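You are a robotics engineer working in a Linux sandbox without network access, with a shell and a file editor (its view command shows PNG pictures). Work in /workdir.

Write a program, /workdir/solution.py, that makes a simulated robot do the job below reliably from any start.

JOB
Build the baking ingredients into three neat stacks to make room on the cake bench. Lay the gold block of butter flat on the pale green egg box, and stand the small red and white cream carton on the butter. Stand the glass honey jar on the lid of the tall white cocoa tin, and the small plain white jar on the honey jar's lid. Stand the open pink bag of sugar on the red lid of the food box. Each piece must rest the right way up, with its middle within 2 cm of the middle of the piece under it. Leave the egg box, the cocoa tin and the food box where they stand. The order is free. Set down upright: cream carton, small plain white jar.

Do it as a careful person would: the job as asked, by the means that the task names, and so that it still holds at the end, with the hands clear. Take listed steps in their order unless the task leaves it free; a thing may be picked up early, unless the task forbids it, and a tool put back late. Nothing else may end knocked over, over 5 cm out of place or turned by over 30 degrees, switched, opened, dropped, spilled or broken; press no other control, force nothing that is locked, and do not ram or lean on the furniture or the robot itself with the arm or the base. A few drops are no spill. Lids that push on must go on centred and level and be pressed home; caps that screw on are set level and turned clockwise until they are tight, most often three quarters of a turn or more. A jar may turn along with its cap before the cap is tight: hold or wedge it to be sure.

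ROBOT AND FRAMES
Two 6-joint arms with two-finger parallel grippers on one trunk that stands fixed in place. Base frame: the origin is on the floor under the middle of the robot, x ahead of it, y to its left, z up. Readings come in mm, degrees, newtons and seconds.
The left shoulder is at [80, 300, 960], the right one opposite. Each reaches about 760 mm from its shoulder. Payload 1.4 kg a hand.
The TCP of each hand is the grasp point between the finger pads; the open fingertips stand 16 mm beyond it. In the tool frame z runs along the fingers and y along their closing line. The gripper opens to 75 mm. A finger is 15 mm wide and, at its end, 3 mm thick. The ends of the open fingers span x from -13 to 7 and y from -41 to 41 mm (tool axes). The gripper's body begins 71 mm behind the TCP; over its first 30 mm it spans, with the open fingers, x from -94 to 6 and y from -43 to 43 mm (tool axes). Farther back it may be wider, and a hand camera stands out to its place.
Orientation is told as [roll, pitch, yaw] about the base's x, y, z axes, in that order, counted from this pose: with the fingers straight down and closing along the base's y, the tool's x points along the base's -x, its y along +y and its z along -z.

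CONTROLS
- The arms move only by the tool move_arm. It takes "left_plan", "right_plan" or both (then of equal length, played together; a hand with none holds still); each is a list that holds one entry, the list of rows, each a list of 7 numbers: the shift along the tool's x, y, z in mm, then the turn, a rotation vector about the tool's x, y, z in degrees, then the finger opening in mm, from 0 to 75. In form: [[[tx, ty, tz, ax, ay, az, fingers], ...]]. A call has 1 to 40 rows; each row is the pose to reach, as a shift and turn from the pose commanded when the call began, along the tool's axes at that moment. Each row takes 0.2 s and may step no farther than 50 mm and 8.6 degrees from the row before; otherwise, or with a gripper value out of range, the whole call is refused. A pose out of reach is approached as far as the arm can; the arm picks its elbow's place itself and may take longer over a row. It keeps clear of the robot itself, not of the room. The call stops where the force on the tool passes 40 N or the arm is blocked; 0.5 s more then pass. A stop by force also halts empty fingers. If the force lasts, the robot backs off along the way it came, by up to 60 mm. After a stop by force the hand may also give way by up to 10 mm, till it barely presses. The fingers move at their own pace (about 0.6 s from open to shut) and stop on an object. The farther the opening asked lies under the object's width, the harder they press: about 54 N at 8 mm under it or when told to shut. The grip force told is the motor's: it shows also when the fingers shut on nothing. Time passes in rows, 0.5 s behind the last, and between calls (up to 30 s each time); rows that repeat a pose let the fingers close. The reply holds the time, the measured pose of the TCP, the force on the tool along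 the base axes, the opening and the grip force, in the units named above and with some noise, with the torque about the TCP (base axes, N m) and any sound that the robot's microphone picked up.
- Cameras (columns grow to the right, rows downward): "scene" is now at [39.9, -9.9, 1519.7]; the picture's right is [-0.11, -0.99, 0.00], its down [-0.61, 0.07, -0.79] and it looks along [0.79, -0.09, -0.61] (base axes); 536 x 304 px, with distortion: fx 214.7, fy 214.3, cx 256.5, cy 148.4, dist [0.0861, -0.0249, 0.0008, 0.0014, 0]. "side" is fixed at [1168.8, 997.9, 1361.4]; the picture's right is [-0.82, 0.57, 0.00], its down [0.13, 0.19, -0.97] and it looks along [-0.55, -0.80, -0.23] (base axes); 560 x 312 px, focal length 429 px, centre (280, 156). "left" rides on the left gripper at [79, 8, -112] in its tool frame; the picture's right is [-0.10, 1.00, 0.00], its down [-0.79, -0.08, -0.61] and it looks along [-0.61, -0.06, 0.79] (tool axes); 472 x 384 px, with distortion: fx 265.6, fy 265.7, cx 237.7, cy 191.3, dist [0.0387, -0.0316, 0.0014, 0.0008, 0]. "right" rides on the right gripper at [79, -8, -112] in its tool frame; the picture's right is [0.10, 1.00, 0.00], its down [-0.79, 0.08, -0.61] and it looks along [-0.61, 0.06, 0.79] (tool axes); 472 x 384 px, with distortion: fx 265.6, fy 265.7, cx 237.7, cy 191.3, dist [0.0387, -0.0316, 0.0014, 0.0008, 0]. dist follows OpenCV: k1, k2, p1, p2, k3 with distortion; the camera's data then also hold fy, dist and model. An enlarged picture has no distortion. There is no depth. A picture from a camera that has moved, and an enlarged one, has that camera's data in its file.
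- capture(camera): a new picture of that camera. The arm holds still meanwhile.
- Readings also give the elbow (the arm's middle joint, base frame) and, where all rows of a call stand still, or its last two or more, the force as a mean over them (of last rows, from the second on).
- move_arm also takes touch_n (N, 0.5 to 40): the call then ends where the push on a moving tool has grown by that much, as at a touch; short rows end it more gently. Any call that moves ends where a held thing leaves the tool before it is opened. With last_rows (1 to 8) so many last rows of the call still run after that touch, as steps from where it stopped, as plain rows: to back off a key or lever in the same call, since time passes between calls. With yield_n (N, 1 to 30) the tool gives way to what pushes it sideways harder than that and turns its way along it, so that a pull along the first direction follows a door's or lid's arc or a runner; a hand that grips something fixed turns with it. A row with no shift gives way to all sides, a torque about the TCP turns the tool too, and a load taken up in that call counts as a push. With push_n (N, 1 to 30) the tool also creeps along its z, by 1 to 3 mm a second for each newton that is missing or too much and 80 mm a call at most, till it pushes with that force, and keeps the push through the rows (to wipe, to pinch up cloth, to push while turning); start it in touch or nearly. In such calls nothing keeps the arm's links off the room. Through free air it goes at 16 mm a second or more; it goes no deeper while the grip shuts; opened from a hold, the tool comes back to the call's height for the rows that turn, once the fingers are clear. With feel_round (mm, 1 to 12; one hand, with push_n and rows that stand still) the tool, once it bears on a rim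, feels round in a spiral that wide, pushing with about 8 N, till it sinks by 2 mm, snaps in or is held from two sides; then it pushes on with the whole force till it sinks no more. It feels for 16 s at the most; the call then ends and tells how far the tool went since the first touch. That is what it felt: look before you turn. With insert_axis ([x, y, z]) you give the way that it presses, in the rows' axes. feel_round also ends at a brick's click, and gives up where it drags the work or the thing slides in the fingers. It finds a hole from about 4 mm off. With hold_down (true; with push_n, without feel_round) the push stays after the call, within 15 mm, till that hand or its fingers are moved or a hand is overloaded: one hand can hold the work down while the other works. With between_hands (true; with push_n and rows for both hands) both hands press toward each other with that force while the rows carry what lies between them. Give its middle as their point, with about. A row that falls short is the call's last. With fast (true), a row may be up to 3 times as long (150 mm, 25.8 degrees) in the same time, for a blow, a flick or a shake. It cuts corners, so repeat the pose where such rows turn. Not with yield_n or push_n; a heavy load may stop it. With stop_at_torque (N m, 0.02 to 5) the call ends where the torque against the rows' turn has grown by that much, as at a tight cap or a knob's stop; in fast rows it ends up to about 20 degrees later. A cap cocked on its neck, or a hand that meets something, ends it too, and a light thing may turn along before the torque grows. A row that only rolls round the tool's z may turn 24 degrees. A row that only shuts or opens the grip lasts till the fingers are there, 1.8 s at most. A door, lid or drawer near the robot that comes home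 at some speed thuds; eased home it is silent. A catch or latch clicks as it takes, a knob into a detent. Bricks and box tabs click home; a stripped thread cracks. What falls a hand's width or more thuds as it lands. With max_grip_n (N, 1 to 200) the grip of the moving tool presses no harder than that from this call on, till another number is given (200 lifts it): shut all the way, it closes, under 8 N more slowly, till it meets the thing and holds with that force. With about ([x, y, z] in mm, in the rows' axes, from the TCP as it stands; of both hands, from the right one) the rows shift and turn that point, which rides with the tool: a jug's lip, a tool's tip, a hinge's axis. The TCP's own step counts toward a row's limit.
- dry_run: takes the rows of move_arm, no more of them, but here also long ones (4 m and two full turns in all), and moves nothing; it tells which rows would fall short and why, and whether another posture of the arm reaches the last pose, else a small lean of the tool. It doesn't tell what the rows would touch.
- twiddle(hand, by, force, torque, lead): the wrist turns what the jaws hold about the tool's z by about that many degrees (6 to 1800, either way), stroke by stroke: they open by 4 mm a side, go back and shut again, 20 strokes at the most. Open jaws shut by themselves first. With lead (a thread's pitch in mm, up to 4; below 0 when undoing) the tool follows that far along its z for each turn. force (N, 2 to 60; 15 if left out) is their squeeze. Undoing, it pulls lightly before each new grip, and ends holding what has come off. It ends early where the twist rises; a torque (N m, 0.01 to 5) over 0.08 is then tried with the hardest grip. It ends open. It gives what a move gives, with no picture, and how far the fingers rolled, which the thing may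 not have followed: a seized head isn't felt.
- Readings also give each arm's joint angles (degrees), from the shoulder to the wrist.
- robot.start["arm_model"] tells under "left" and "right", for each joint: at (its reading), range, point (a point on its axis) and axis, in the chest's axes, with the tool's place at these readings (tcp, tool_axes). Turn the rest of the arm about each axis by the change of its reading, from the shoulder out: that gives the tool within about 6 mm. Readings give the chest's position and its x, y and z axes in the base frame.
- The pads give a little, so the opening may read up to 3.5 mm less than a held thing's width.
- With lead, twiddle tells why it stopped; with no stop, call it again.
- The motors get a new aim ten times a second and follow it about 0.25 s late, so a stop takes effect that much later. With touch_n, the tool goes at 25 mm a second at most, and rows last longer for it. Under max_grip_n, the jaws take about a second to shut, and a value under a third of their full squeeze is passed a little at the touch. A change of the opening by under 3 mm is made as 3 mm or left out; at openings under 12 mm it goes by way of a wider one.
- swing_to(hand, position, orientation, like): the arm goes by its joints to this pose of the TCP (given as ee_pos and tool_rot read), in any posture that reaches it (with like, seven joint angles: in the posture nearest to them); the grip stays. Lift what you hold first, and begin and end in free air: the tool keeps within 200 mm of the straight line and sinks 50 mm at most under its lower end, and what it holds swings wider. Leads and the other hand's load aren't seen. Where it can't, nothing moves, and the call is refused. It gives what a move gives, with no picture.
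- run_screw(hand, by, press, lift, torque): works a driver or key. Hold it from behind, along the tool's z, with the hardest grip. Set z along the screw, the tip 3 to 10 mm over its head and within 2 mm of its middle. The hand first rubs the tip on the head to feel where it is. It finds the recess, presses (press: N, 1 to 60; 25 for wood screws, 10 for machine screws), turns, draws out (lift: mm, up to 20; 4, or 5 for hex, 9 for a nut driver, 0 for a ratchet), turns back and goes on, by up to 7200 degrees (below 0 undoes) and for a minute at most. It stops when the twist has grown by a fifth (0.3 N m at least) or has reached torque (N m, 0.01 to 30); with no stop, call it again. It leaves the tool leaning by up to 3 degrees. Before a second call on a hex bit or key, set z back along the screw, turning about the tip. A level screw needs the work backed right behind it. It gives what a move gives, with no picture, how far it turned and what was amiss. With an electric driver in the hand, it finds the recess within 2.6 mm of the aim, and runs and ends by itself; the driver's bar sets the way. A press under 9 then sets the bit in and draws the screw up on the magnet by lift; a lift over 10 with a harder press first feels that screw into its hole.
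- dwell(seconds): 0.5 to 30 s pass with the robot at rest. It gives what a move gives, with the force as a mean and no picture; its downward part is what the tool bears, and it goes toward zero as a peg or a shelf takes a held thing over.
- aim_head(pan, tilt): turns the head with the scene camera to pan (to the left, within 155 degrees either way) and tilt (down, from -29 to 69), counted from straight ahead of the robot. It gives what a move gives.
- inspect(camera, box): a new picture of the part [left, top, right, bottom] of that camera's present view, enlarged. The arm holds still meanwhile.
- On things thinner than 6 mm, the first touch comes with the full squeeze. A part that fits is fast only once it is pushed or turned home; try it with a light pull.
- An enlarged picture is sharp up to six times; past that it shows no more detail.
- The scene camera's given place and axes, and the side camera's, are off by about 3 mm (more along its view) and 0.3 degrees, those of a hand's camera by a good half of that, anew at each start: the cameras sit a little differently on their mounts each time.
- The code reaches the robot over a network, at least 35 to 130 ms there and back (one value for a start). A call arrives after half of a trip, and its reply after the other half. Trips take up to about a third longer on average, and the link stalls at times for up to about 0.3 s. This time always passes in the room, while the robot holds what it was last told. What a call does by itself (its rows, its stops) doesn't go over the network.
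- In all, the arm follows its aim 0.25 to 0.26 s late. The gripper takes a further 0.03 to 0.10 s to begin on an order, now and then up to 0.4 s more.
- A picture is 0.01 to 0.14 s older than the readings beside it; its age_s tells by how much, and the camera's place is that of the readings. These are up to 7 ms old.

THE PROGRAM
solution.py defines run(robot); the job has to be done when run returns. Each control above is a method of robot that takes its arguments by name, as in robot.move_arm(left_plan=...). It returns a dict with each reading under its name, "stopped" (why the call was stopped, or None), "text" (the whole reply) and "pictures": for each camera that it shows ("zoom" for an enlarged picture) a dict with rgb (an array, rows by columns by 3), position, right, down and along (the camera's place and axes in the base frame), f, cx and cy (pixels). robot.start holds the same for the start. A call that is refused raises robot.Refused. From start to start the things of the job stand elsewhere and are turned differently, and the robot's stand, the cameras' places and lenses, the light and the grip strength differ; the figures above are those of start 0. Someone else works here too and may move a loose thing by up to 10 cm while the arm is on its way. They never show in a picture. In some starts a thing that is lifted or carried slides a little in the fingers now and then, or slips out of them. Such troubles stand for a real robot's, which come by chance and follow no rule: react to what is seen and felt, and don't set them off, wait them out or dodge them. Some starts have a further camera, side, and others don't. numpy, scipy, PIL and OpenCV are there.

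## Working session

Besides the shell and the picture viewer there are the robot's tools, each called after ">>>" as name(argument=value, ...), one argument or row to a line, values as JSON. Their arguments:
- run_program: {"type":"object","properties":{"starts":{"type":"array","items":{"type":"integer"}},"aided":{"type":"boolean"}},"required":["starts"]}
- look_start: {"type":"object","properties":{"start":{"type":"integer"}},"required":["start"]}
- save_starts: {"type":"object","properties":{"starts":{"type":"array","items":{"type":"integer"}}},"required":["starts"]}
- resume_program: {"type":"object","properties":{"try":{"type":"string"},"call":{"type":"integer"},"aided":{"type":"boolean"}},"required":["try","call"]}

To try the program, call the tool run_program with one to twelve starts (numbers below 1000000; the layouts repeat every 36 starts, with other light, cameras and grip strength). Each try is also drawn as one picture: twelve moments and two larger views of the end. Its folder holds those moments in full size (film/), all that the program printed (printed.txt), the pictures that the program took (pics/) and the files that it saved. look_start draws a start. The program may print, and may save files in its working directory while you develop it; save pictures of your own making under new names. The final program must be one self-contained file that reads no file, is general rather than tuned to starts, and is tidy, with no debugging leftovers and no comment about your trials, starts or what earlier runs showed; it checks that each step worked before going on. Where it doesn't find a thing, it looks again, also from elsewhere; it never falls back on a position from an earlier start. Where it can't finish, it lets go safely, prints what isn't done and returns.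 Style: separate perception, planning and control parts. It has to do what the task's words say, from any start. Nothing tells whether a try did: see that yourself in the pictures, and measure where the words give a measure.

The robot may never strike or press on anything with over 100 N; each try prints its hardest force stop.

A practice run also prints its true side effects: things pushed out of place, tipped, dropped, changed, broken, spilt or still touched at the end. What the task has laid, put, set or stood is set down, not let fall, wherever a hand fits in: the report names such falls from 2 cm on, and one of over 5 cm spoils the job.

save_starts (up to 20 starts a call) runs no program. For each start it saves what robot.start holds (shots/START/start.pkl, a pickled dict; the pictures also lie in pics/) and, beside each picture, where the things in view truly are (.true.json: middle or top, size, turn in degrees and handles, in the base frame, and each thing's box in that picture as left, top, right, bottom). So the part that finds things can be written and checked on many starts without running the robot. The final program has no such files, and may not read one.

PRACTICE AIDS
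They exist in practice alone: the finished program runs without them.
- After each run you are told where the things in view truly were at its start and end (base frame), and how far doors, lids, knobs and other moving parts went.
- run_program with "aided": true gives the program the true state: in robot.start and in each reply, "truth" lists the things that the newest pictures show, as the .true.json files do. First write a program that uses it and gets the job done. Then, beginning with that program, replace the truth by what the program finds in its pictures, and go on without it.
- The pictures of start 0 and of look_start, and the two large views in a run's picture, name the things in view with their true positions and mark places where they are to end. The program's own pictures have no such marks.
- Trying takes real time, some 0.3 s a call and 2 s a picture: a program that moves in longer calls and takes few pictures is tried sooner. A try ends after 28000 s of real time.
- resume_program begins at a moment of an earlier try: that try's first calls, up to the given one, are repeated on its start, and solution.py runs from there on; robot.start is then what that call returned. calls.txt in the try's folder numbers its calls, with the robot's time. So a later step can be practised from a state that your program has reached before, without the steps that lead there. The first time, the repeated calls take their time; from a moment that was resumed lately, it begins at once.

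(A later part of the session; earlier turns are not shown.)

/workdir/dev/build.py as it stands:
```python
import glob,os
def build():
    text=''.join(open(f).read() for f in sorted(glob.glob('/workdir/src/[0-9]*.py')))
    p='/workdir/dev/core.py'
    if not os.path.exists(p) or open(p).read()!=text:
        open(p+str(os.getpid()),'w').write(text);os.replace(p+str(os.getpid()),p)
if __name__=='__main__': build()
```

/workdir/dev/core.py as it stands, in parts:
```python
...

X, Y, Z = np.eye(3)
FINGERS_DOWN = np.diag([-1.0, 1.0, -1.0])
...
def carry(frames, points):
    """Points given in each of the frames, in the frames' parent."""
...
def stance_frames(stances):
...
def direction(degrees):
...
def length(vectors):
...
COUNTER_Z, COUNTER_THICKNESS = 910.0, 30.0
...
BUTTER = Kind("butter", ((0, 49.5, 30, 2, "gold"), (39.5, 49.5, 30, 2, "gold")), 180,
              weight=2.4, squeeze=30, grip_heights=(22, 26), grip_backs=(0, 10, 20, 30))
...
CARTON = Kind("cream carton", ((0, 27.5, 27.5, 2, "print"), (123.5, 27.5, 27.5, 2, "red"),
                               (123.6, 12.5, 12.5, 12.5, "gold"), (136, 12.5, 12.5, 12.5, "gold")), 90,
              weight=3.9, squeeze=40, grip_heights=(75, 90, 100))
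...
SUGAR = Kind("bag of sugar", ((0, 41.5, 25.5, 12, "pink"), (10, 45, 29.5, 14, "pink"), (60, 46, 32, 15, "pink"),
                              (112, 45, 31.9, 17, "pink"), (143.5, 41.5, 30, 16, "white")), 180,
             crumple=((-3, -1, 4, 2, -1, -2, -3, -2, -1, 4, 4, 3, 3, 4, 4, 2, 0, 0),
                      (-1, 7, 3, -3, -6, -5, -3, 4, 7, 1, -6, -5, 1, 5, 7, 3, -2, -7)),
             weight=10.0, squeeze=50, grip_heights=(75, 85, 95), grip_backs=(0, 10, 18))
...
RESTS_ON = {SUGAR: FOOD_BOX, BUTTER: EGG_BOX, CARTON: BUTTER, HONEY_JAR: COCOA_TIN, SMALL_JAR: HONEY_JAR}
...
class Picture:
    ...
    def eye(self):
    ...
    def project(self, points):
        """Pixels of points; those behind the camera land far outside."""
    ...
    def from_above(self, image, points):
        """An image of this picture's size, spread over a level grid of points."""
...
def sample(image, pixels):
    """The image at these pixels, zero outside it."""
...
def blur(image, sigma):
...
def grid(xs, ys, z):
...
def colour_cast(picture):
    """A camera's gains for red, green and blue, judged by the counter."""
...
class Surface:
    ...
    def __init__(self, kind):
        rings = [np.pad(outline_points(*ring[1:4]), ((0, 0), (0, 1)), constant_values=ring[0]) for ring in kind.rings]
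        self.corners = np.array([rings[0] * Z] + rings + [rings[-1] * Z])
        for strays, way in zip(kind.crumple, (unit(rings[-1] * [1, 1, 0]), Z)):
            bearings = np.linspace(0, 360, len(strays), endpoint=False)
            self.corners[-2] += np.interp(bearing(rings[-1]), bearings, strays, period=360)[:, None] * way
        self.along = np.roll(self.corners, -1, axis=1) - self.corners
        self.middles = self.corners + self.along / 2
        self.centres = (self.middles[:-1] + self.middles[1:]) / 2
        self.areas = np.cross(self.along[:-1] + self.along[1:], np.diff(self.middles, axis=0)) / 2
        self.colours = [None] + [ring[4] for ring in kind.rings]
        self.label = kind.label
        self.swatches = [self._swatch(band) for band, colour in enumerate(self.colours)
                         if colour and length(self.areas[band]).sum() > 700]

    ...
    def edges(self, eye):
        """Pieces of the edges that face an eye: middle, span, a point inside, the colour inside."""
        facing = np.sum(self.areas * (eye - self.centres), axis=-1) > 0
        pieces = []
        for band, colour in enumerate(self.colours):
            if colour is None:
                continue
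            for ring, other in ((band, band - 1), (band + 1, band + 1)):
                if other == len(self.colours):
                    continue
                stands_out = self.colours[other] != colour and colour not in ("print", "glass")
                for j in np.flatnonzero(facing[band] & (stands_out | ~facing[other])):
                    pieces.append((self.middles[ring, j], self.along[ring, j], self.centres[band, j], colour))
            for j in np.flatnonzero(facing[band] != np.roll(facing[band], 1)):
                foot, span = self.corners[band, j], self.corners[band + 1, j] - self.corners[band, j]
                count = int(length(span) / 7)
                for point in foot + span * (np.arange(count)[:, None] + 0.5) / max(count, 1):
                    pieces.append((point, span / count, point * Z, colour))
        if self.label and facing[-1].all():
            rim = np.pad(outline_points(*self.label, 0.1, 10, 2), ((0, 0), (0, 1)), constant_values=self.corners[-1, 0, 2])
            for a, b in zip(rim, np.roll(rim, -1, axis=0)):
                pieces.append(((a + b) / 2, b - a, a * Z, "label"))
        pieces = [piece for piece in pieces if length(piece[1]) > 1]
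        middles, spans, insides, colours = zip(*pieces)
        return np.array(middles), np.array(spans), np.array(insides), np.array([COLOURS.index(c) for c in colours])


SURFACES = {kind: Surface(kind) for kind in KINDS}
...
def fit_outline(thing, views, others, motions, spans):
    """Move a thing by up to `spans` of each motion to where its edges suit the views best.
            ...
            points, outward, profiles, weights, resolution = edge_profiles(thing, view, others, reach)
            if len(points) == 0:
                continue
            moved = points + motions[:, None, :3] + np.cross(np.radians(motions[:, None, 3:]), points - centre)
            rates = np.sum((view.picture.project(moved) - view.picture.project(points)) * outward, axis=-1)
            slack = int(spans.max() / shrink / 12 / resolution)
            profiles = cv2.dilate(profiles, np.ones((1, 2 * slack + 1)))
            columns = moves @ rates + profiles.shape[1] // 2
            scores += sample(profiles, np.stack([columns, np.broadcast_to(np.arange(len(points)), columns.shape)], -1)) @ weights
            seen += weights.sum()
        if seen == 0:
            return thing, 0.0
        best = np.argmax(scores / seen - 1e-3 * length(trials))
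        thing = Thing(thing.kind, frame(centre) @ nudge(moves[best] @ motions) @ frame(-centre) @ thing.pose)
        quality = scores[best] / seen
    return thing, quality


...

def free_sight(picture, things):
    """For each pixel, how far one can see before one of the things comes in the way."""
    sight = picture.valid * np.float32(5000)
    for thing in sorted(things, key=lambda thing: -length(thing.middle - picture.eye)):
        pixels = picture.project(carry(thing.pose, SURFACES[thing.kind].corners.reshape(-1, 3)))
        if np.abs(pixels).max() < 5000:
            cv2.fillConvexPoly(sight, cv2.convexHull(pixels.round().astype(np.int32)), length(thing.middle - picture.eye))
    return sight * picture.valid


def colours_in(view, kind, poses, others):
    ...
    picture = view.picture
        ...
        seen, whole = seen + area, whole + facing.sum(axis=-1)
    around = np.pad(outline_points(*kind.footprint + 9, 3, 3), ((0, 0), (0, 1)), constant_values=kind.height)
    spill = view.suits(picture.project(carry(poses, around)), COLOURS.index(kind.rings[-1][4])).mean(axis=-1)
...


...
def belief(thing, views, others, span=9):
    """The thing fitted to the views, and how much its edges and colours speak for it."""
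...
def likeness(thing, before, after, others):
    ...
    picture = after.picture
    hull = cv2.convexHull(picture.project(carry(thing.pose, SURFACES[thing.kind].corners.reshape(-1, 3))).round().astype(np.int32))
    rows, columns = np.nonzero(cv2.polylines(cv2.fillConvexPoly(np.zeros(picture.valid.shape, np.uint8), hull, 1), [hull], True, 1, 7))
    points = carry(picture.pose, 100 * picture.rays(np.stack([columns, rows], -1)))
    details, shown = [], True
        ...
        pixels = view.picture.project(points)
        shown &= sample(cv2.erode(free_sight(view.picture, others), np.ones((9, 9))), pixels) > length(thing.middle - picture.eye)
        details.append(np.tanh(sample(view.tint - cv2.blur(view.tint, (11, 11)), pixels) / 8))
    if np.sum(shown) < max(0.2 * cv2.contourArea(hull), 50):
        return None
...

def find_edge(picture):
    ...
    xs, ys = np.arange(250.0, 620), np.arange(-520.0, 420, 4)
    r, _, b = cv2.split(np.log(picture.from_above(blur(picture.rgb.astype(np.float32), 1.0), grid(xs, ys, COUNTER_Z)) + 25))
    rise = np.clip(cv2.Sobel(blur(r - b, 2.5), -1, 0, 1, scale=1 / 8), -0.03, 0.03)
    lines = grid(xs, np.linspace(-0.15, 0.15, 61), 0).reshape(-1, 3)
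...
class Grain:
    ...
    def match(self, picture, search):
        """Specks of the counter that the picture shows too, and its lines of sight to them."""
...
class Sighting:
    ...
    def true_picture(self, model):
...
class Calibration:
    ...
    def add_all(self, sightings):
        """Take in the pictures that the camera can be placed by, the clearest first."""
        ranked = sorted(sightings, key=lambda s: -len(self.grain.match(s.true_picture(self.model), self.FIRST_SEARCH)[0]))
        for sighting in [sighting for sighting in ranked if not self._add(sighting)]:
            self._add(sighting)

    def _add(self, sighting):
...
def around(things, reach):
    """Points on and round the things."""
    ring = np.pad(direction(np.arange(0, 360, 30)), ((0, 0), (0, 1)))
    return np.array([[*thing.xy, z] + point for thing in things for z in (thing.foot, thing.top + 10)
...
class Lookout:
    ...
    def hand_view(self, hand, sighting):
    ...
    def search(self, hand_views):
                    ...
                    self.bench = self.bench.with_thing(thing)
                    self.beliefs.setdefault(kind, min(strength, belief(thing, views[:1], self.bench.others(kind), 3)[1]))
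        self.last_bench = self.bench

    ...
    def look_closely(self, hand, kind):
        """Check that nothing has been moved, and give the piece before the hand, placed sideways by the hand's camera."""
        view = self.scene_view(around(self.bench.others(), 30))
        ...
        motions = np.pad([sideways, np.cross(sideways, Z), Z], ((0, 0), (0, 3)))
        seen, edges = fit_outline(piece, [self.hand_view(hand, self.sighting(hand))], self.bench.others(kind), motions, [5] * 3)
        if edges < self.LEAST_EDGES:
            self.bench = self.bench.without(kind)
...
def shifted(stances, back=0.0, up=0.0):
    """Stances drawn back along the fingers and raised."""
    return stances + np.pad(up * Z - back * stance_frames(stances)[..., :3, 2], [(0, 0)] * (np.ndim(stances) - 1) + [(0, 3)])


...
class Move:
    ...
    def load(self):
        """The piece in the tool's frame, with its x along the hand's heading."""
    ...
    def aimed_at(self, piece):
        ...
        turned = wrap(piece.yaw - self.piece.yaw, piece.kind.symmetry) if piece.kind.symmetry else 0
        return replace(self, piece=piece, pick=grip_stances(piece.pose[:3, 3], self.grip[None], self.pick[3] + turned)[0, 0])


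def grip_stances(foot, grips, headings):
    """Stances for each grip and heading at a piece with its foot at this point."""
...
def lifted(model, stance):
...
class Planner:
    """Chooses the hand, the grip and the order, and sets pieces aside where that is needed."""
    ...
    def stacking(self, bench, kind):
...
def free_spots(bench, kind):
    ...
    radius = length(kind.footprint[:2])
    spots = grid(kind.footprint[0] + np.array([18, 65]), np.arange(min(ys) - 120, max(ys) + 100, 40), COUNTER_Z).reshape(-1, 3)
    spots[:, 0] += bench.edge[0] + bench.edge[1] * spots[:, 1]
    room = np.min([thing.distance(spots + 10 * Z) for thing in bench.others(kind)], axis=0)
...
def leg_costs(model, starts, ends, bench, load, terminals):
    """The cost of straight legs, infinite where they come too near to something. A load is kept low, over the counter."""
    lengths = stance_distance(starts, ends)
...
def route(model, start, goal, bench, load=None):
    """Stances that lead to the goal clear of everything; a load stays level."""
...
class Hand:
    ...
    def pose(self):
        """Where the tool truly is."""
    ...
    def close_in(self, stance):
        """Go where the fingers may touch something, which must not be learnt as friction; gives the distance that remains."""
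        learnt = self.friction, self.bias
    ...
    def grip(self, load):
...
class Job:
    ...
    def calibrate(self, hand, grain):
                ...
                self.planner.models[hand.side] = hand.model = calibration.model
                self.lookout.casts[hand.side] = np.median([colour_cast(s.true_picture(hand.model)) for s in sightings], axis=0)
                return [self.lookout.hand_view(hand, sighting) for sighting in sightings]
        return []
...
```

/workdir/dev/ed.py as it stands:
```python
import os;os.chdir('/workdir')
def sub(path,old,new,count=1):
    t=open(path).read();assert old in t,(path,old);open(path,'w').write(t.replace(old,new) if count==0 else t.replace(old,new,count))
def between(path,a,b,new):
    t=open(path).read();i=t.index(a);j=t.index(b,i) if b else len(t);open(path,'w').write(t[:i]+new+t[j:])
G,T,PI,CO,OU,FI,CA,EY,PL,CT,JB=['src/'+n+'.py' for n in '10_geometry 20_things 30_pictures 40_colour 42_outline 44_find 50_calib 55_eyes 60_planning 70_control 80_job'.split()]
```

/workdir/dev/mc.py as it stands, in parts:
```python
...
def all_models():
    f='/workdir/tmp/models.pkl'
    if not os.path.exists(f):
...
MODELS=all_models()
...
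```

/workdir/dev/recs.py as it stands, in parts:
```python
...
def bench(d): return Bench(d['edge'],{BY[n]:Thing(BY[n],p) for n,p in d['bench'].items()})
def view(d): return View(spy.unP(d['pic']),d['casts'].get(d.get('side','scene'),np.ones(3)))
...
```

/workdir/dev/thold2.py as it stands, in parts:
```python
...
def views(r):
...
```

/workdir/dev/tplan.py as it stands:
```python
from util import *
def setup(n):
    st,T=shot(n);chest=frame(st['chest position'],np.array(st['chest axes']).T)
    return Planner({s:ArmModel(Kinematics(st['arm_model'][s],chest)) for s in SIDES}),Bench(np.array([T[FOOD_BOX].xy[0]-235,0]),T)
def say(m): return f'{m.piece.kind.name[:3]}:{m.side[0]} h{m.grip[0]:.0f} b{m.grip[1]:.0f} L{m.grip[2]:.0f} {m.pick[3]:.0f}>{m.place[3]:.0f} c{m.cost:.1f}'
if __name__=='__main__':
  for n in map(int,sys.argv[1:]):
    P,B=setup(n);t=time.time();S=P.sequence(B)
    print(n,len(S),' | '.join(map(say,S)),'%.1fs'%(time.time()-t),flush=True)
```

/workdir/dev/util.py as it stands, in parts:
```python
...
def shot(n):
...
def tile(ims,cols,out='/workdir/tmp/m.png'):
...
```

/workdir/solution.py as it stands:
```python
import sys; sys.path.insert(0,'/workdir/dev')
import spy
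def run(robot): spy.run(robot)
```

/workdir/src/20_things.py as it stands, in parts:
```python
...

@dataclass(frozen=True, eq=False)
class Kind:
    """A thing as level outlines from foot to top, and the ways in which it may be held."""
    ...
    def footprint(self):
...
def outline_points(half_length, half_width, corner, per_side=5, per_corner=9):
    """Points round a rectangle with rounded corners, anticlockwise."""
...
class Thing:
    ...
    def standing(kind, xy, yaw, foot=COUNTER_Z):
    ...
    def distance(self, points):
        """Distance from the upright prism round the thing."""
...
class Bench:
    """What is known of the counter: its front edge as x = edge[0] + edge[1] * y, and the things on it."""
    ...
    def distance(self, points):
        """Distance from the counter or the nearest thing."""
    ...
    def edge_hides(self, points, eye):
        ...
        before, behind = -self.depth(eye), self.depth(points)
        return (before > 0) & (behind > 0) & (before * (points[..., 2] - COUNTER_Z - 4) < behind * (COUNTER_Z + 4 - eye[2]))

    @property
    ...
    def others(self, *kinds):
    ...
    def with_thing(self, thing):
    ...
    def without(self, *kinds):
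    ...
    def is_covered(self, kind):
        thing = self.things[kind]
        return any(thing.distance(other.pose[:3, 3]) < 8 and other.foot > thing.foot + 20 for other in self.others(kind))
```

```bash
cd /workdir/dev && export OMP_NUM_THREADS=1 && sed -i 's#tmp/models.pkl#tmp/mc_models.pkl#' mc.py && timeout 400 python3 mc.py 0 6
```

```text
0 OK 35s hon:r h50 b0 L80 18>6 c0.0 | bag:r h75 b0 L90 0>24 c1.4 | but:l h26 b20 L90 0>-6 c5.4 | cre:l h75 b0 L65 40>-6 c3.8 | sma:r h27 b0 L80 0>6 c8.9
1 OK 33s hon:r h50 b0 L85 36>0 c5.2 | bag:r h75 b0 L85 0>24 c0.8 | but:l h26 b10 L80 0>42 c5.3 | cre:l h75 b0 L70 7>-12 c0.3 | sma:r h27 b0 L80 0>0 c3.2
2 FAIL 16s bag:r h75 b0 L90 0>18 c0.8 | hon:r h50 b0 L80 6>-12 c0.0 | sma:r h27 b0 L80 -6>-12 c6.0
3 OK 35s but:l h26 b0 L75 0>-12 c1.9 | hon:r h50 b0 L85 6>-6 c0.2 | bag:r h75 b10 L80 0>18 c0.9 | cre:l h75 b0 L70 37>-18 c2.2 | sma:r h27 b0 L80 -6>-6 c3.6
4 OK 36s but:l h26 b0 L80 0>24 c2.1 | hon:r h50 b0 L85 30>6 c0.3 | bag:l h75 b0 L90 0>-24 c1.3 | cre:l h75 b0 L70 18>0 c0.2 | sma:r h27 b0 L80 0>6 c7.4
5 OK 43s bag:l h75 b0 L90 0>-18 c1.7 | hon:r h50 b0 L75 18>12 c0.0 | sma:r h27 b0 L80 0>12 c2.4 | cre:r h75 b0 L75 37>30 c0.3 PARK | but:l h26 b0 L75 -0>0 c0.6 | cre:l h75 b0 L65 -60>0 c1.1
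```

```bash
cd /workdir && cat > /tmp/e.py <<'EOF'
import sys; sys.path.insert(0,'/workdir/dev')
from ed import *
sub(G,"X, Y, Z = np.eye(3)","Y, Z = np.eye(3)[1:]")
sub(T,'''        return (before > 0) & (behind > 0) & (before * (points[..., 2] - COUNTER_Z - 4) < behind * (COUNTER_Z + 4 - eye[2]))
''','''        rim = COUNTER_Z + 4
        return (before > 0) & (behind > 0) & (before * (points[..., 2] - rim) < behind * (rim - eye[2]))
''')
sub(T,'''        return any(thing.distance(other.pose[:3, 3]) < 8 and other.foot > thing.foot + 20 for other in self.others(kind))
''','''        return any(thing.distance(other.pose[:3, 3]) < 8 and other.foot > thing.foot + 20
                   for other in self.others(kind))
''')
sub(T,'''@dataclass(frozen=True, eq=False)
class Thing:''','''def at_height(points, z):
    """Points of a level plane, in space."""
    return np.pad(points, ((0, 0), (0, 1)), constant_values=z)


@dataclass(frozen=True, eq=False)
class Thing:''')
sub(OU,"np.pad(outline_points(*ring[1:4]), ((0, 0), (0, 1)), constant_values=ring[0])","at_height(outline_points(*ring[1:4]), ring[0])")
sub(OU,"np.pad(outline_points(*self.label, 0.1, 10, 2), ((0, 0), (0, 1)), constant_values=self.corners[-1, 0, 2])","at_height(outline_points(*self.label, 0.1, 10, 2), self.corners[-1, 0, 2])")
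sub(FI,"np.pad(outline_points(*kind.footprint + 9, 3, 3), ((0, 0), (0, 1)), constant_values=kind.height)","at_height(outline_points(*kind.footprint + 9, 3, 3), kind.height)")
sub(EY,"np.pad(direction(np.arange(0, 360, 30)), ((0, 0), (0, 1)))","at_height(direction(np.arange(0, 360, 30)), 0)")
sub(OU,'''            scores += sample(profiles, np.stack([columns, np.broadcast_to(np.arange(len(points)), columns.shape)], -1)) @ weights
''','''            scores += sample(profiles, np.stack(np.broadcast_arrays(columns, np.arange(len(points))), -1)) @ weights
''')
sub(FI,'''def free_sight(picture, things):''','''def silhouette(thing, picture):
    """The polygon round a thing in a picture."""
    pixels = picture.project(carry(thing.pose, SURFACES[thing.kind].corners.reshape(-1, 3)))
    return cv2.convexHull(pixels.round().astype(np.int32))


def free_sight(picture, things):''')
sub(FI,'''        pixels = picture.project(carry(thing.pose, SURFACES[thing.kind].corners.reshape(-1, 3)))
        if np.abs(pixels).max() < 5000:
            cv2.fillConvexPoly(sight, cv2.convexHull(pixels.round().astype(np.int32)), length(thing.middle - picture.eye))
''','''        hull = silhouette(thing, picture)
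        if np.abs(hull).max() < 5000:
            cv2.fillConvexPoly(sight, hull, length(thing.middle - picture.eye))
''')
sub(FI,'''    hull = cv2.convexHull(picture.project(carry(thing.pose, SURFACES[thing.kind].corners.reshape(-1, 3))).round().astype(np.int32))
    rows, columns = np.nonzero(cv2.polylines(cv2.fillConvexPoly(np.zeros(picture.valid.shape, np.uint8), hull, 1), [hull], True, 1, 7))
''','''    hull = silhouette(thing, picture)
    inside = cv2.fillConvexPoly(np.zeros(picture.valid.shape, np.uint8), hull, 1)
    rows, columns = np.nonzero(cv2.polylines(inside, [hull], True, 1, 7))
''')
sub(FI,'''        shown &= sample(cv2.erode(free_sight(view.picture, others), np.ones((9, 9))), pixels) > length(thing.middle - picture.eye)
''','''        sight = cv2.erode(free_sight(view.picture, others), np.ones((9, 9)))
        shown &= sample(sight, pixels) > length(thing.middle - picture.eye)
''')
sub(FI,'''    r, _, b = cv2.split(np.log(picture.from_above(blur(picture.rgb.astype(np.float32), 1.0), grid(xs, ys, COUNTER_Z)) + 25))
''','''    plan = picture.from_above(blur(picture.rgb.astype(np.float32), 1.0), grid(xs, ys, COUNTER_Z))
    r, _, b = cv2.split(np.log(plan + 25))
''')
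sub(CA,'''        ranked = sorted(sightings, key=lambda s: -len(self.grain.match(s.true_picture(self.model), self.FIRST_SEARCH)[0]))
        for sighting in [sighting for sighting in ranked if not self._add(sighting)]:
            self._add(sighting)
''','''        def specks_seen(sighting):
            return len(self.grain.match(sighting.true_picture(self.model), self.FIRST_SEARCH)[0])

        unplaced = [sighting for sighting in sorted(sightings, key=specks_seen, reverse=True) if not self._add(sighting)]
        for sighting in unplaced:
            self._add(sighting)
'''.replace("unplaced","left"))
sub(EY,'''                    self.beliefs.setdefault(kind, min(strength, belief(thing, views[:1], self.bench.others(kind), 3)[1]))
''','''                    in_scene = belief(thing, [self.last_view], self.bench.others(kind), 3)[1]
                    self.beliefs.setdefault(kind, min(strength, in_scene))
''')
sub(EY,'''"""Check that nothing has been moved, and give the piece before the hand, placed sideways by the hand's camera."""''','''"""Check that nothing has been moved, and give the piece before the hand, set right sideways by its camera."""''')
sub(EY,'''        seen, edges = fit_outline(piece, [self.hand_view(hand, self.sighting(hand))], self.bench.others(kind), motions, [5] * 3)
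''','''        close_view = self.hand_view(hand, self.sighting(hand))
        seen, edges = fit_outline(piece, [close_view], self.bench.others(kind), motions, [5] * 3)
''')
sub(PL,'''    return stances + np.pad(up * Z - back * stance_frames(stances)[..., :3, 2], [(0, 0)] * (np.ndim(stances) - 1) + [(0, 3)])
''','''    shift = up * Z - back * stance_frames(stances)[..., :3, 2]
    return stances + np.concatenate([shift, 0 * shift], -1)
''')
sub(PL,'''        return replace(self, piece=piece, pick=grip_stances(piece.pose[:3, 3], self.grip[None], self.pick[3] + turned)[0, 0])
''','''        pick = grip_stances(piece.pose[:3, 3], self.grip[None], self.pick[3] + turned)[0, 0]
        return replace(self, piece=piece, pick=pick)
''')
sub(PL,'''    spots = grid(kind.footprint[0] + np.array([18, 65]), np.arange(min(ys) - 120, max(ys) + 100, 40), COUNTER_Z).reshape(-1, 3)
''','''    depths = kind.footprint[0] + np.array([18, 65])
    spots = grid(depths, np.arange(min(ys) - 120, max(ys) + 100, 40), COUNTER_Z).reshape(-1, 3)
''')
sub(PL,'''"""The cost of straight legs, infinite where they come too near to something. A load is kept low, over the counter."""''','''"""The cost of straight legs, infinite if they pass too near to something. A load is kept low over the counter."""''')
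sub(CT,'''"""Go where the fingers may touch something, which must not be learnt as friction; gives the distance that remains."""''','''"""Go where the fingers may touch something, without learning that as friction; gives the distance left."""''')
sub(JB,'''                self.lookout.casts[hand.side] = np.median([colour_cast(s.true_picture(hand.model)) for s in sightings], axis=0)
''','''                casts = [colour_cast(sighting.true_picture(hand.model)) for sighting in sightings]
                self.lookout.casts[hand.side] = np.median(casts, axis=0)
''')
EOF
python3 /tmp/e.py; python3 dev/build.py; awk 'length>120{print FILENAME": "FNR": "length}' src/*.py; grep -n "\bX\b" src/*.py dev/spy.py dev/mc.py dev/recs.py dev/util.py
```

```text
(no output)
```

```bash
cd /workdir && cp solution.py dev/wrapper_solution.py && cp dev/core.py solution.py && cp -r src tmp/src_run025 && cd dev && export OMP_NUM_THREADS=1 && (nohup timeout 2400 python3 mc.py 6 200 > ../tmp/mc1.txt 2>&1 &)
```

```text
(no output)
```

>>> run_program(
  starts=[75,48,49,51,57],
  aided=false,
)

```text
start 75: the program ran to its end; ended at 372 s after 214 calls; force stops 0; side effects: none; picture: runs/025_start75/film.png
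truly, at the start (base frame, mm): butter pack middle [472.0, 62.0, 930.0], turned 0.0 degrees; egg box middle [585.0, 187.0, 945.0], turned -91.0 degrees; light cream carton middle [477.0, 161.0, 976.0], turned -39.0 degrees; honey jar middle [492.0, -154.0, 958.0], turned -124.0 degrees; lid middle [614.0, -197.0, 1030.0], turned -178.0 degrees; small jar middle [530.0, -280.0, 943.0], turned -90.0 degrees; lid middle [492.0, -154.0, 1002.0], turned -124.0 degrees; bag of sugar middle [479.0, -25.0, 979.0], turned 0.0 degrees; lid middle [660.0, -40.0, 969.0], turned -90.0 degrees; jar lid middle [530.0, -280.0, 973.0], turned -90.0 degrees; lid middle [477.0, 161.0, 1041.0], turned -39.0 degrees; cocoa tin middle [614.0, -197.0, 973.0], turned -178.0 degrees; top tool unit drawer middle [662.0, -285.0, 780.0], slid to 0.0 (shut 0.0, open 475.0); second tool unit drawer middle [662.0, -285.0, 636.0], slid to 0.0 (shut 0.0, open 475.0); right tin cupboard door middle [464.0, 166.0, 511.0], turned to 0.0 degrees (shut 0.0, open 108.0); food box middle [660.0, -40.0, 940.0], turned -90.0 degrees
truly, at the end (base frame, mm): butter pack middle [585.0, 185.0, 1000.0], turned -60.0 degrees; egg box middle [585.0, 187.0, 945.0], turned -91.0 degrees; light cream carton middle [583.0, 186.0, 1086.0], turned -12.0 degrees; honey jar middle [615.0, -198.0, 1087.0], turned -127.0 degrees; lid middle [614.0, -197.0, 1030.0], turned -178.0 degrees; small jar middle [619.0, -200.0, 1172.0], turned -77.0 degrees; lid middle [615.0, -198.0, 1132.0], turned -127.0 degrees; bag of sugar middle [662.0, -44.0, 1047.0], turned 24.0 degrees; lid middle [655.0, -42.0, 969.0], turned -90.0 degrees
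truly, parts that move: top tool unit drawer slides from 0 (shut) to 475 (open) mm: 0 at the start, 0 to 0 on the way, 0 at the end; second tool unit drawer slides from 0 (shut) to 475 (open) mm: 0 at the start, 0 to 0 on the way, 0 at the end; right tin cupboard door turns from 0 (shut) to 108 (open) degrees: 0 at the start, 0 to 0 on the way, 0 at the end; turntable plate turns from 0 (shut) to 360 (open) degrees: 0 at the start, 0 to 0 on the way, 0 at the end
The bag of sugar stands on the food box, 5 mm from its middle.
The butter stands on the egg box, 2 mm from its middle.
The cream carton stands on the butter, 2 mm from its middle.
The honey jar stands on the cocoa tin, 6 mm from its middle.
The small jar stands on the honey jar, 4 mm from its middle.

start 48: the program ran to its end; ended at 362 s after 212 calls; force stops 0; side effects: none; picture: runs/025_start48/film.png
truly, at the start (base frame, mm): butter pack middle [422.0, 48.0, 930.0], turned 0.0 degrees; egg box middle [592.0, 102.0, 945.0], turned 97.0 degrees; light cream carton middle [452.0, 212.0, 976.0], turned -174.0 degrees; honey jar middle [411.0, -228.0, 958.0], turned 49.0 degrees; lid middle [585.0, -361.0, 1030.0], turned 64.0 degrees; small jar middle [480.0, -330.0, 943.0], turned -90.0 degrees; lid middle [411.0, -228.0, 1002.0], turned 49.0 degrees; bag of sugar middle [478.0, -60.0, 979.0], turned 0.0 degrees; lid middle [610.0, -90.0, 969.0], turned -90.0 degrees; jar lid middle [480.0, -330.0, 973.0], turned -90.0 degrees; lid middle [452.0, 212.0, 1041.0], turned -175.0 degrees; cocoa tin middle [585.0, -361.0, 973.0], turned 64.0 degrees; top tool unit drawer middle [612.0, -335.0, 780.0], slid to 0.0 (shut 0.0, open 475.0); left tin cupboard door middle [414.0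, 414.0, 511.0], turned to 0.0 degrees (shut 0.0, open 108.0); second tool unit drawer middle [612.0, -335.0, 636.0], slid to 0.0 (shut 0.0, open 475.0); right tin cupboard door middle [414.0, 116.0, 511.0], turned to 0.0 degrees (shut 0.0, open 108.0)
truly, at the end (base frame, mm): butter pack middle [589.0, 102.0, 1000.0], turned 36.0 degrees; egg box middle [592.0, 102.0, 945.0], turned 97.0 degrees; light cream carton middle [591.0, 106.0, 1086.0], turned 164.0 degrees; honey jar middle [583.0, -360.0, 1087.0], turned 32.0 degrees; lid middle [585.0, -361.0, 1030.0], turned 64.0 degrees; small jar middle [581.0, -359.0, 1172.0], turned -90.0 degrees; lid middle [583.0, -360.0, 1132.0], turned 32.0 degrees; bag of sugar middle [610.0, -91.0, 1047.0], turned 18.0 degrees; lid middle [609.0, -90.0, 969.0], turned -90.0 degrees
truly, parts that move: top tool unit drawer slides from 0 (shut) to 475 (open) mm: 0 at the start, 0 to 0 on the way, 0 at the end; left tin cupboard door turns from 0 (shut) to 108 (open) degrees: 0 at the start, 0 to 0 on the way, 0 at the end; second tool unit drawer slides from 0 (shut) to 475 (open) mm: 0 at the start, 0 to 0 on the way, 0 at the end; right tin cupboard door turns from 0 (shut) to 108 (open) degrees: 0 at the start, 0 to 0 on the way, 0 at the end; turntable plate turns from 0 (shut) to 360 (open) degrees: 0 at the start, 0 to 0 on the way, 0 at the end
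The bag of sugar stands on the food box, 2 mm from its middle.
The butter stands on the egg box, 3 mm from its middle.
The cream carton stands on the butter, 3 mm from its middle.
The honey jar stands on the cocoa tin, 2 mm from its middle.
The small jar stands on the honey jar, 2 mm from its middle.

start 49: the program ran to its end; ended at 366 s after 214 calls; force stops 0; side effects: none; picture: runs/025_start49/film.png
truly, at the start (base frame, mm): butter pack middle [524.0, -29.0, 930.0], turned 0.0 degrees; egg box middle [612.0, 148.0, 945.0], turned 178.0 degrees; light cream carton middle [474.0, 155.0, 976.0], turned 21.0 degrees; honey jar middle [530.0, -212.0, 958.0], turned 111.0 degrees; lid middle [664.0, -299.0, 1030.0], turned -119.0 degrees; small jar middle [530.0, -330.0, 943.0], turned -90.0 degrees; lid middle [530.0, -212.0, 1002.0], turned 111.0 degrees; bag of sugar middle [481.0, -119.0, 979.0], turned 0.0 degrees; lid middle [660.0, -90.0, 969.0], turned -90.0 degrees; jar lid middle [530.0, -330.0, 973.0], turned -90.0 degrees; lid middle [474.0, 155.0, 1041.0], turned 21.0 degrees; cocoa tin middle [664.0, -299.0, 973.0], turned -119.0 degrees; top tool unit drawer middle [662.0, -335.0, 780.0], slid to 0.0 (shut 0.0, open 475.0); food box middle [660.0, -90.0, 940.0], turned -90.0 degrees; left tin cupboard door middle [464.0, 414.0, 511.0], turned to 0.0 degrees (shut 0.0, open 108.0); second tool unit drawer middle [662.0, -335.0, 636.0], slid to 0.0 (shut 0.0, open 475.0)
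truly, at the end (base frame, mm): butter pack middle [611.0, 147.0, 1000.0], turned -30.0 degrees; egg box middle [612.0, 148.0, 945.0], turned 178.0 degrees; light cream carton middle [613.0, 148.0, 1086.0], turned 42.0 degrees; honey jar middle [665.0, -300.0, 1087.0], turned 105.0 degrees; lid middle [664.0, -299.0, 1030.0], turned -119.0 degrees; small jar middle [664.0, -301.0, 1172.0], turned -82.0 degrees; lid middle [665.0, -300.0, 1132.0], turned 105.0 degrees; bag of sugar middle [661.0, -90.0, 1047.0], turned 18.0 degrees; lid middle [657.0, -91.0, 969.0], turned -90.0 degrees
truly, parts that move: top tool unit drawer slides from 0 (shut) to 475 (open) mm: 0 at the start, 0 to 0 on the way, 0 at the end; left tin cupboard door turns from 0 (shut) to 108 (open) degrees: 0 at the start, 0 to 0 on the way, 0 at the end; second tool unit drawer slides from 0 (shut) to 475 (open) mm: 0 at the start, 0 to 0 on the way, 0 at the end; turntable plate turns from 0 (shut) to 360 (open) degrees: 0 at the start, 0 to 0 on the way, 0 at the end
The bag of sugar stands on the food box, 1 mm from its middle.
The butter stands on the egg box, 1 mm from its middle.
The cream carton stands on the butter, 3 mm from its middle.
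The honey jar stands on the cocoa tin, 2 mm from its middle.
The small jar stands on the honey jar, 1 mm from its middle.

start 51: the program ran to its end; ended at 505 s after 300 calls; force stops 0; side effects: cream carton tipped; cream carton was dropped, not set down; picture: runs/025_start51/film.png
truly, at the start (base frame, mm): butter pack middle [595.0, 48.0, 930.0], turned 0.0 degrees; egg box middle [643.0, 297.0, 945.0], turned 113.0 degrees; light cream carton middle [508.0, 264.0, 976.0], turned 44.0 degrees; honey jar middle [584.0, -140.0, 958.0], turned -95.0 degrees; lid middle [693.0, -197.0, 1030.0], turned 144.0 degrees; small jar middle [580.0, -230.0, 943.0], turned -90.0 degrees; lid middle [584.0, -140.0, 1002.0], turned -95.0 degrees; bag of sugar middle [513.0, -50.0, 979.0], turned 0.0 degrees; lid middle [710.0, 10.0, 969.0], turned -90.0 degrees; jar lid middle [580.0, -230.0, 973.0], turned -90.0 degrees; lid middle [508.0, 264.0, 1041.0], turned 44.0 degrees; cocoa tin middle [693.0, -197.0, 973.0], turned 144.0 degrees; top tool unit drawer middle [712.0, -235.0, 780.0], slid to 0.0 (shut 0.0, open 475.0); second tool unit drawer middle [712.0, -235.0, 636.0], slid to 0.0 (shut 0.0, open 475.0); right tin cupboard door middle [514.0, 216.0, 511.0], turned to 0.0 degrees (shut 0.0, open 108.0); food box middle [710.0, 10.0, 940.0], turned -90.0 degrees
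truly, at the end (base frame, mm): butter pack middle [643.0, 296.0, 1000.0], turned -48.0 degrees; egg box middle [643.0, 297.0, 945.0], turned 113.0 degrees; light cream carton middle [188.0, 256.0, 28.0], turned 26.0 degrees; honey jar middle [694.0, -202.0, 1087.0], turned -90.0 degrees; lid middle [693.0, -197.0, 1030.0], turned 144.0 degrees; small jar middle [695.0, -202.0, 1172.0], turned -83.0 degrees; lid middle [694.0, -202.0, 1132.0], turned -90.0 degrees; bag of sugar middle [712.0, 5.0, 1047.0], turned 24.0 degrees; lid middle [709.0, 10.0, 969.0], turned -90.0 degrees
truly, parts that move: top tool unit drawer slides from 0 (shut) to 475 (open) mm: 0 at the start, 0 to 0 on the way, 0 at the end; second tool unit drawer slides from 0 (shut) to 475 (open) mm: 0 at the start, 0 to 0 on the way, 0 at the end; right tin cupboard door turns from 0 (shut) to 108 (open) degrees: 0 at the start, 0 to 0 on the way, 0 at the end; turntable plate turns from 0 (shut) to 360 (open) degrees: 0 at the start, 0 to 0 on the way, 0 at the end
Trying again: the cream carton slipped out of the fingers.
The bag of sugar stands on the food box, 5 mm from its middle.
The butter stands on the egg box, 1 mm from its middle.
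Not done: the cream carton does not stand on the middle of the butter.
The honey jar stands on the cocoa tin, 5 mm from its middle.
The small jar stands on the honey jar, 1 mm from its middle.

start 57: the program ran to its end; ended at 366 s after 238 calls; force stops 0; side effects: none; picture: runs/025_start57/film.png
truly, at the start (base frame, mm): butter pack middle [646.0, 143.0, 930.0], turned 0.0 degrees; egg box middle [651.0, 324.0, 945.0], turned -173.0 degrees; light cream carton middle [509.0, 373.0, 976.0], turned -77.0 degrees; honey jar middle [576.0, -137.0, 958.0], turned -120.0 degrees; lid middle [681.0, -311.0, 1030.0], turned -175.0 degrees; small jar middle [580.0, -230.0, 943.0], turned -90.0 degrees; lid middle [576.0, -137.0, 1002.0], turned -120.0 degrees; bag of sugar middle [568.0, 18.0, 979.0], turned 0.0 degrees; lid middle [710.0, 10.0, 969.0], turned -90.0 degrees; jar lid middle [580.0, -230.0, 973.0], turned -90.0 degrees; lid middle [509.0, 373.0, 1041.0], turned -77.0 degrees; cocoa tin middle [681.0, -311.0, 973.0], turned -175.0 degrees; top tool unit drawer middle [712.0, -235.0, 780.0], slid to 0.0 (shut 0.0, open 475.0); second tool unit drawer middle [712.0, -235.0, 636.0], slid to 0.0 (shut 0.0, open 475.0); right tin cupboard door middle [514.0, 216.0, 511.0], turned to 0.0 degrees (shut 0.0, open 108.0); food box middle [710.0, 10.0, 940.0], turned -90.0 degrees
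truly, at the end (base frame, mm): butter pack middle [653.0, 324.0, 1000.0], turned 12.0 degrees; egg box middle [651.0, 324.0, 945.0], turned -173.0 degrees; light cream carton middle [655.0, 325.0, 1086.0], turned -85.0 degrees; honey jar middle [680.0, -312.0, 1087.0], turned -126.0 degrees; lid middle [681.0, -311.0, 1030.0], turned -175.0 degrees; small jar middle [681.0, -312.0, 1172.0], turned -89.0 degrees; lid middle [680.0, -312.0, 1132.0], turned -126.0 degrees; bag of sugar middle [711.0, 15.0, 1047.0], turned -24.0 degrees; lid middle [709.0, 10.0, 969.0], turned -90.0 degrees
truly, parts that move: top tool unit drawer slides from 0 (shut) to 475 (open) mm: 0 at the start, 0 to 0 on the way, 0 at the end; second tool unit drawer slides from 0 (shut) to 475 (open) mm: 0 at the start, 0 to 0 on the way, 0 at the end; right tin cupboard door turns from 0 (shut) to 108 (open) degrees: 0 at the start, 0 to 0 on the way, 0 at the end; turntable plate turns from 0 (shut) to 360 (open) degrees: 0 at the start, 0 to 0 on the way, 0 at the end
The bag of sugar stands on the food box, 6 mm from its middle.
The butter stands on the egg box, 2 mm from its middle.
The cream carton stands on the butter, 3 mm from its middle.
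The honey jar stands on the cocoa tin, 1 mm from its middle.
The small jar stands on the honey jar, 1 mm from its middle.
```

```bash
cd /workdir/runs/025_start51; ls . film; grep -n -i -B8 -A6 "left the tool" calls.txt | cut -c1-330; cat /workdir/tmp/mc1.txt | wc -l; grep -c FAIL /workdir/tmp/mc1.txt; grep -E 'FAIL|!' /workdir/tmp/mc1.txt | cut -c1-300
```

```text
.:
calls.txt
film
film.png
pics
printed.txt
solution.py

film:
00_0s.png
01_24s.png
02_42s.png
03_78s.png
04_101s.png
05_150s.png
06_192s.png
07_226s.png
08_286s.png
09_359s.png
10_424s.png
11_505s.png
45
0
19 OK 36s hon:r h50 b0 L70 12>6 c0.0 | bag:r h75 b0 L85 0>24 c1.6 | !laden but:l h26 b0 L45 0>-6 c4.1 | but:l h26 b0 L75 0>-60 c4.7 | cre:l h75 b0 L70 -23>-6 c0.4 | sma:r h27 b0 L80 0>6 c2.0
```

View /workdir/runs/025_start51/film.png

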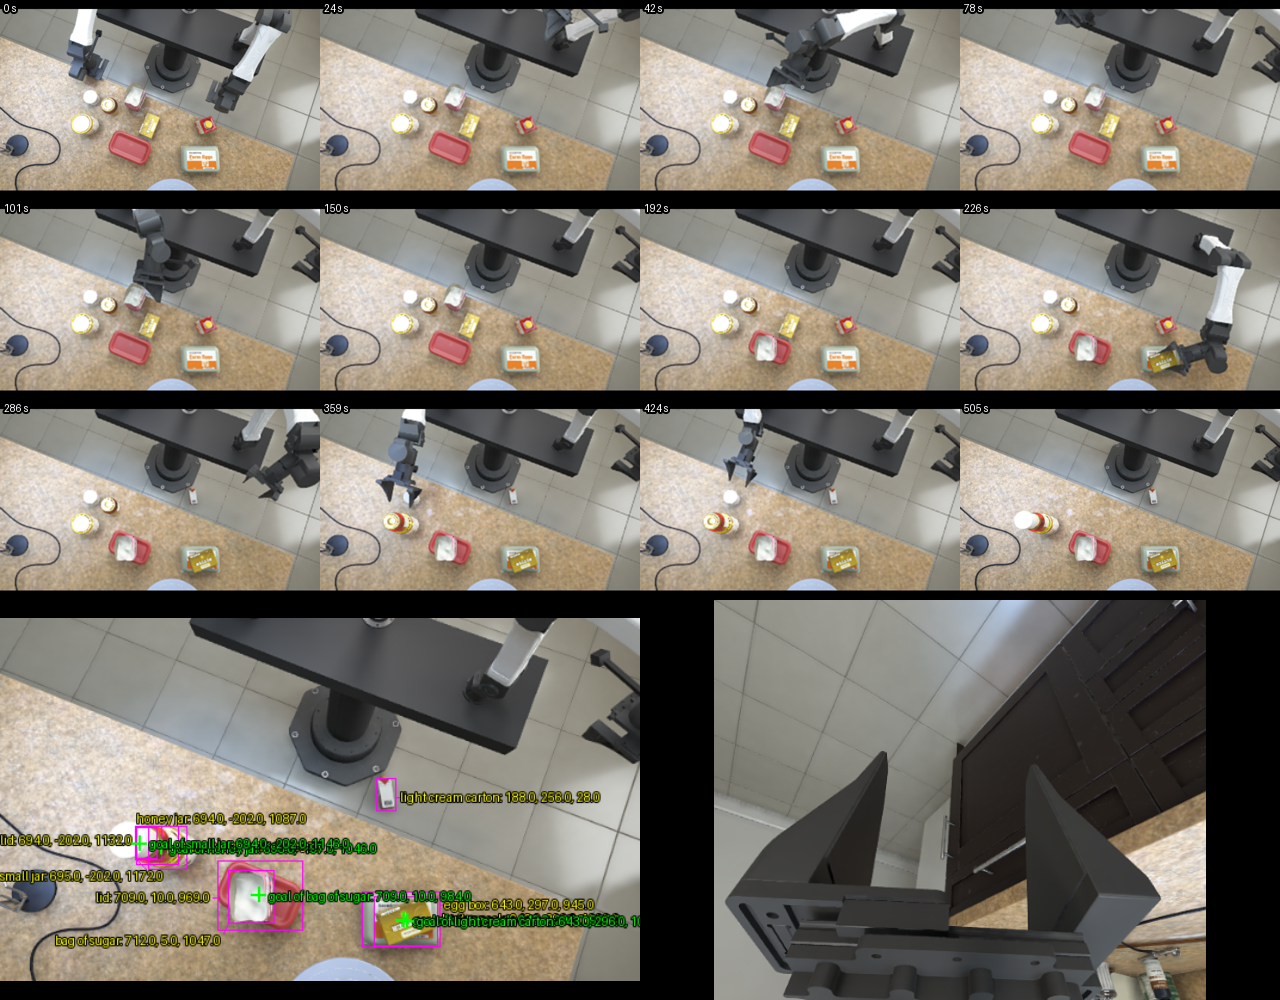

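```bash
cd /workdir/runs/025_start51; head -5 calls.txt | cut -c1-300; awk '$0 ~ /^1[3-6][0-9]/' calls.txt | cut -c1-220 | head -60; ls pics | head -200 | tr '\n' ' '
```

```text
1 4.6 s move_arm
2 5.4 s swing_to
3 10.0 s move_arm
4 10.8 s swing_to
5 10.8 s inspect
130 250.4 s inspect
131 250.5 s inspect
132 250.8 s capture
133 253.6 s move_arm
134 254.6 s move_arm
135 257.4 s move_arm
136 259.3 s move_arm
137 259.4 s capture
138 262.4 s move_arm
139 262.5 s capture
140 264.9 s move_arm
141 265.8 s swing_to
142 267.6 s move_arm
143 270.8 s move_arm
144 278.9 s move_arm
145 279.6 s swing_to
146 279.7 s inspect
147 279.8 s inspect
148 279.9 s inspect
149 280.0 s inspect
150 280.1 s inspect
151 280.1 s inspect
152 286.3 s move_arm
153 287.4 s dwell
154 287.5 s capture
155 290.2 s move_arm
156 291.3 s dwell
157 291.4 s capture
158 294.3 s move_arm
159 295.4 s dwell
160 295.4 s capture
161 300.8 s move_arm
162 301.5 s swing_to
163 307.2 s move_arm
164 308.2 s dwell
165 308.3 s capture
166 311.4 s move_arm
167 312.5 s dwell
168 312.6 s capture
169 315.3 s move_arm
000_left.json 000_left.png 000_right.json 000_right.png 000_scene.json 000_scene.png 000_side.json 000_side.png 007_zoom.json 007_zoom.png 008_zoom.json 008_zoom.png 009_zoom.json 009_zoom.png 010_zoom.json 010_zoom.png 011_zoom.json 011_zoom.png 012_zoom.json 012_zoom.png 013_zoom.json 013_zoom.png 014_zoom.json 014_zoom.png 018_left.json 018_left.png 022_left.json 022_left.png 025_left.json 025_left.png 029_left.json 029_left.png 033_left.json 033_left.png 037_left.json 037_left.png 040_left.json 040_left.png 044_left.json 044_left.png 047_left.json 047_left.png 054_right.json 054_right.png 058_right.json 058_right.png 061_right.json 061_right.png 065_right.json 065_right.png 069_right.json 069_right.png 073_right.json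 073_right.png 076_right.json 076_right.png 080_right.json 080_right.png 083_right.json 083_right.png 086_zoom.json 086_zoom.png 088_zoom.json 088_zoom.png 089_zoom.json 089_zoom.png 090_zoom.json 090_zoom.png 091_zoom.json 091_zoom.png 092_zoom.json 092_zoom.png 095_zoom.json 095_zoom.png 096_zoom.json 096_zoom.png 097_zoom.json 097_zoom.png 098_zoom.json 098_zoom.png 099_right.json 099_right.png 106_right.json 106_right.png 115_zoom.json 115_zoom.png 116_zoom.json 116_zoom.png 117_zoom.json 117_zoom.png 118_zoom.json 118_zoom.png 119_zoom.json 119_zoom.png 120_zoom.json 120_zoom.png 123_zoom.json 123_zoom.png 124_zoom.json 124_zoom.png 125_zoom.json 125_zoom.png 126_zoom.json 126_zoom.png 127_left.json 127_left.png 132_left.json 132_left.png 135_left.json 135_left.png 137_left.json 137_left.png 138_zoom.json 138_zoom.png 147_zoom.json 147_zoom.png 148_zoom.json 148_zoom.png 149_zoom.json 149_zoom.png 150_zoom.json 150_zoom.png 151_zoom.json 151_zoom.png 152_zoom.json 152_zoom.png 154_zoom.json 154_zoom.png 155_zoom.json 155_zoom.png 156_zoom.json 156_zoom.png 157_zoom.json 157_zoom.png 158_left.json 158_left.png 164_left.json 164_left.png 166_left.json 166_left.png 174_zoom.json 174_zoom.png 175_zoom.json 175_zoom.png 176_zoom.json 176_zoom.png 177_zoom.json 177_zoom.png 178_zoom.json 178_zoom.png 179_zoom.json 179_zoom.png 183_left.json 183_left.png 186_left.json 186_left.png 189_left.json 189_left.png 195_right.json 195_right.png 198_right.json 198_right.png 201_right.json 201_right.png 205_zoom.json 205_zoom.png 206_zoom.json 206_zoom.png 207_zoom.json 207_zoom.png 208_zoom.json 208_zoom.png 209_zoom.json 209_zoom.png 210_zoom.json 210_zoom.png 211_zoom.json 211_zoom.png 212_zoom.json 212_zoom.png 215_zoom.json 215_zoom.png 216_zoom.json 216_zoom.png 217_zoom.json 217_zoom.png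 218_zoom.json 218_zoom.png 219_right.json 219_right.png 225_right.json 225_right.png 233_zoom.json 233_zoom.png 234_zoom.json 234_zoom.png 235_zoom.json 235_zoom.png 236_zoom.json 236_zoom.png 
```

```bash
cd /workdir/dev && export OMP_NUM_THREADS=1 && cat > t16.py <<'EOF'
from mc import *
st,T=shot(15);B=Bench(np.array([475.,0]),T)
for k in (SUGAR,BUTTER): s=B.things[RESTS_ON[k]];B=B.with_thing(Thing.standing(k,s.xy,-48,s.top))
for M in MODELS[:4]:
    P=Planner(M);m=P.stacking(B,CARTON);print(say(m));model=M[m.side]
    a=lifted(model,m.pick)
    for s in [a]+route(model,a,lifted(model,m.place),B.without(CARTON),m.load): print('   ',(stance_frames(s)@m.load.pose)[:3,3],s[3:])
EOF
timeout 200 python3 t16.py; cat > t17.py <<'EOF'
from util import *
d='/workdir/runs/025_start51/pics/'
ims=[cv2.imread(d+n+'.png') for n in ('158_left','164_left','166_left')]
tile(ims,3)
for n in ('158_left','164_left','166_left'): print(json.load(open(d+n+'.json')))
EOF
python3 t17.py | cut -c1-400
```

```text
cre:l h75 b0 L65 -46>0 c2.1
    [508. 264. 948.] [-46.  65.   0.]
    [ 542.7  262.4 1095.9] [-19.3  65.    0. ]
    [ 643.   297.  1057.5] [ 0. 65.  0.]
cre:l h75 b0 L65 -46>0 c2.1
    [508. 264. 948.] [-46.  65.   0.]
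    [ 542.7  262.4 1095.9] [-19.3  65.    0. ]
    [ 643.   297.  1057.5] [ 0. 65.  0.]
cre:l h75 b0 L70 -46>0 c2.5
    [508. 264. 948.] [-46.  70.   0.]
    [ 516.9  311.6 1076. ] [-31.6  70.    0. ]
    [ 643.   297.  1057.5] [ 0. 70.  0.]
cre:l h75 b0 L65 -46>0 c2.4
    [508. 264. 948.] [-46.  65.   0.]
    [ 542.7  262.4 1095.9] [-19.3  65.    0. ]
    [ 643.   297.  1057.5] [ 0. 65.  0.]
{'position': [367.3, 417.7, 976.3], 'right': [0.7464, 0.6582, 0.0985], 'down': [-0.294, 0.1932, 0.9361], 'along': [0.597, -0.7277, 0.3377], 'f': 265.6, 'cx': 237.7, 'cy': 191.3, 'fy': 265.7, 'dist': [0.0387, -0.0316, 0.0014, 0.0008, 0], 'model': 'radial', 'age_s': 0.017}
{'position': [425.0, 367.5, 950.8], 'right': [0.7563, 0.6458, 0.1048], 'down': [-0.2922, 0.19, 0.9373], 'along': [0.5854, -0.7395, 0.3324], 'f': 265.6, 'cx': 237.7, 'cy': 191.3, 'fy': 265.7, 'dist': [0.0387, -0.0316, 0.0014, 0.0008, 0], 'model': 'radial', 'age_s': 0.043}
{'position': [426.0, 368.9, 993.0], 'right': [0.7581, 0.6407, 0.1218], 'down': [-0.316, 0.1975, 0.928], 'along': [0.5705, -0.742, 0.3521], 'f': 265.6, 'cx': 237.7, 'cy': 191.3, 'fy': 265.7, 'dist': [0.0387, -0.0316, 0.0014, 0.0008, 0], 'model': 'radial', 'age_s': 0.025}
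```

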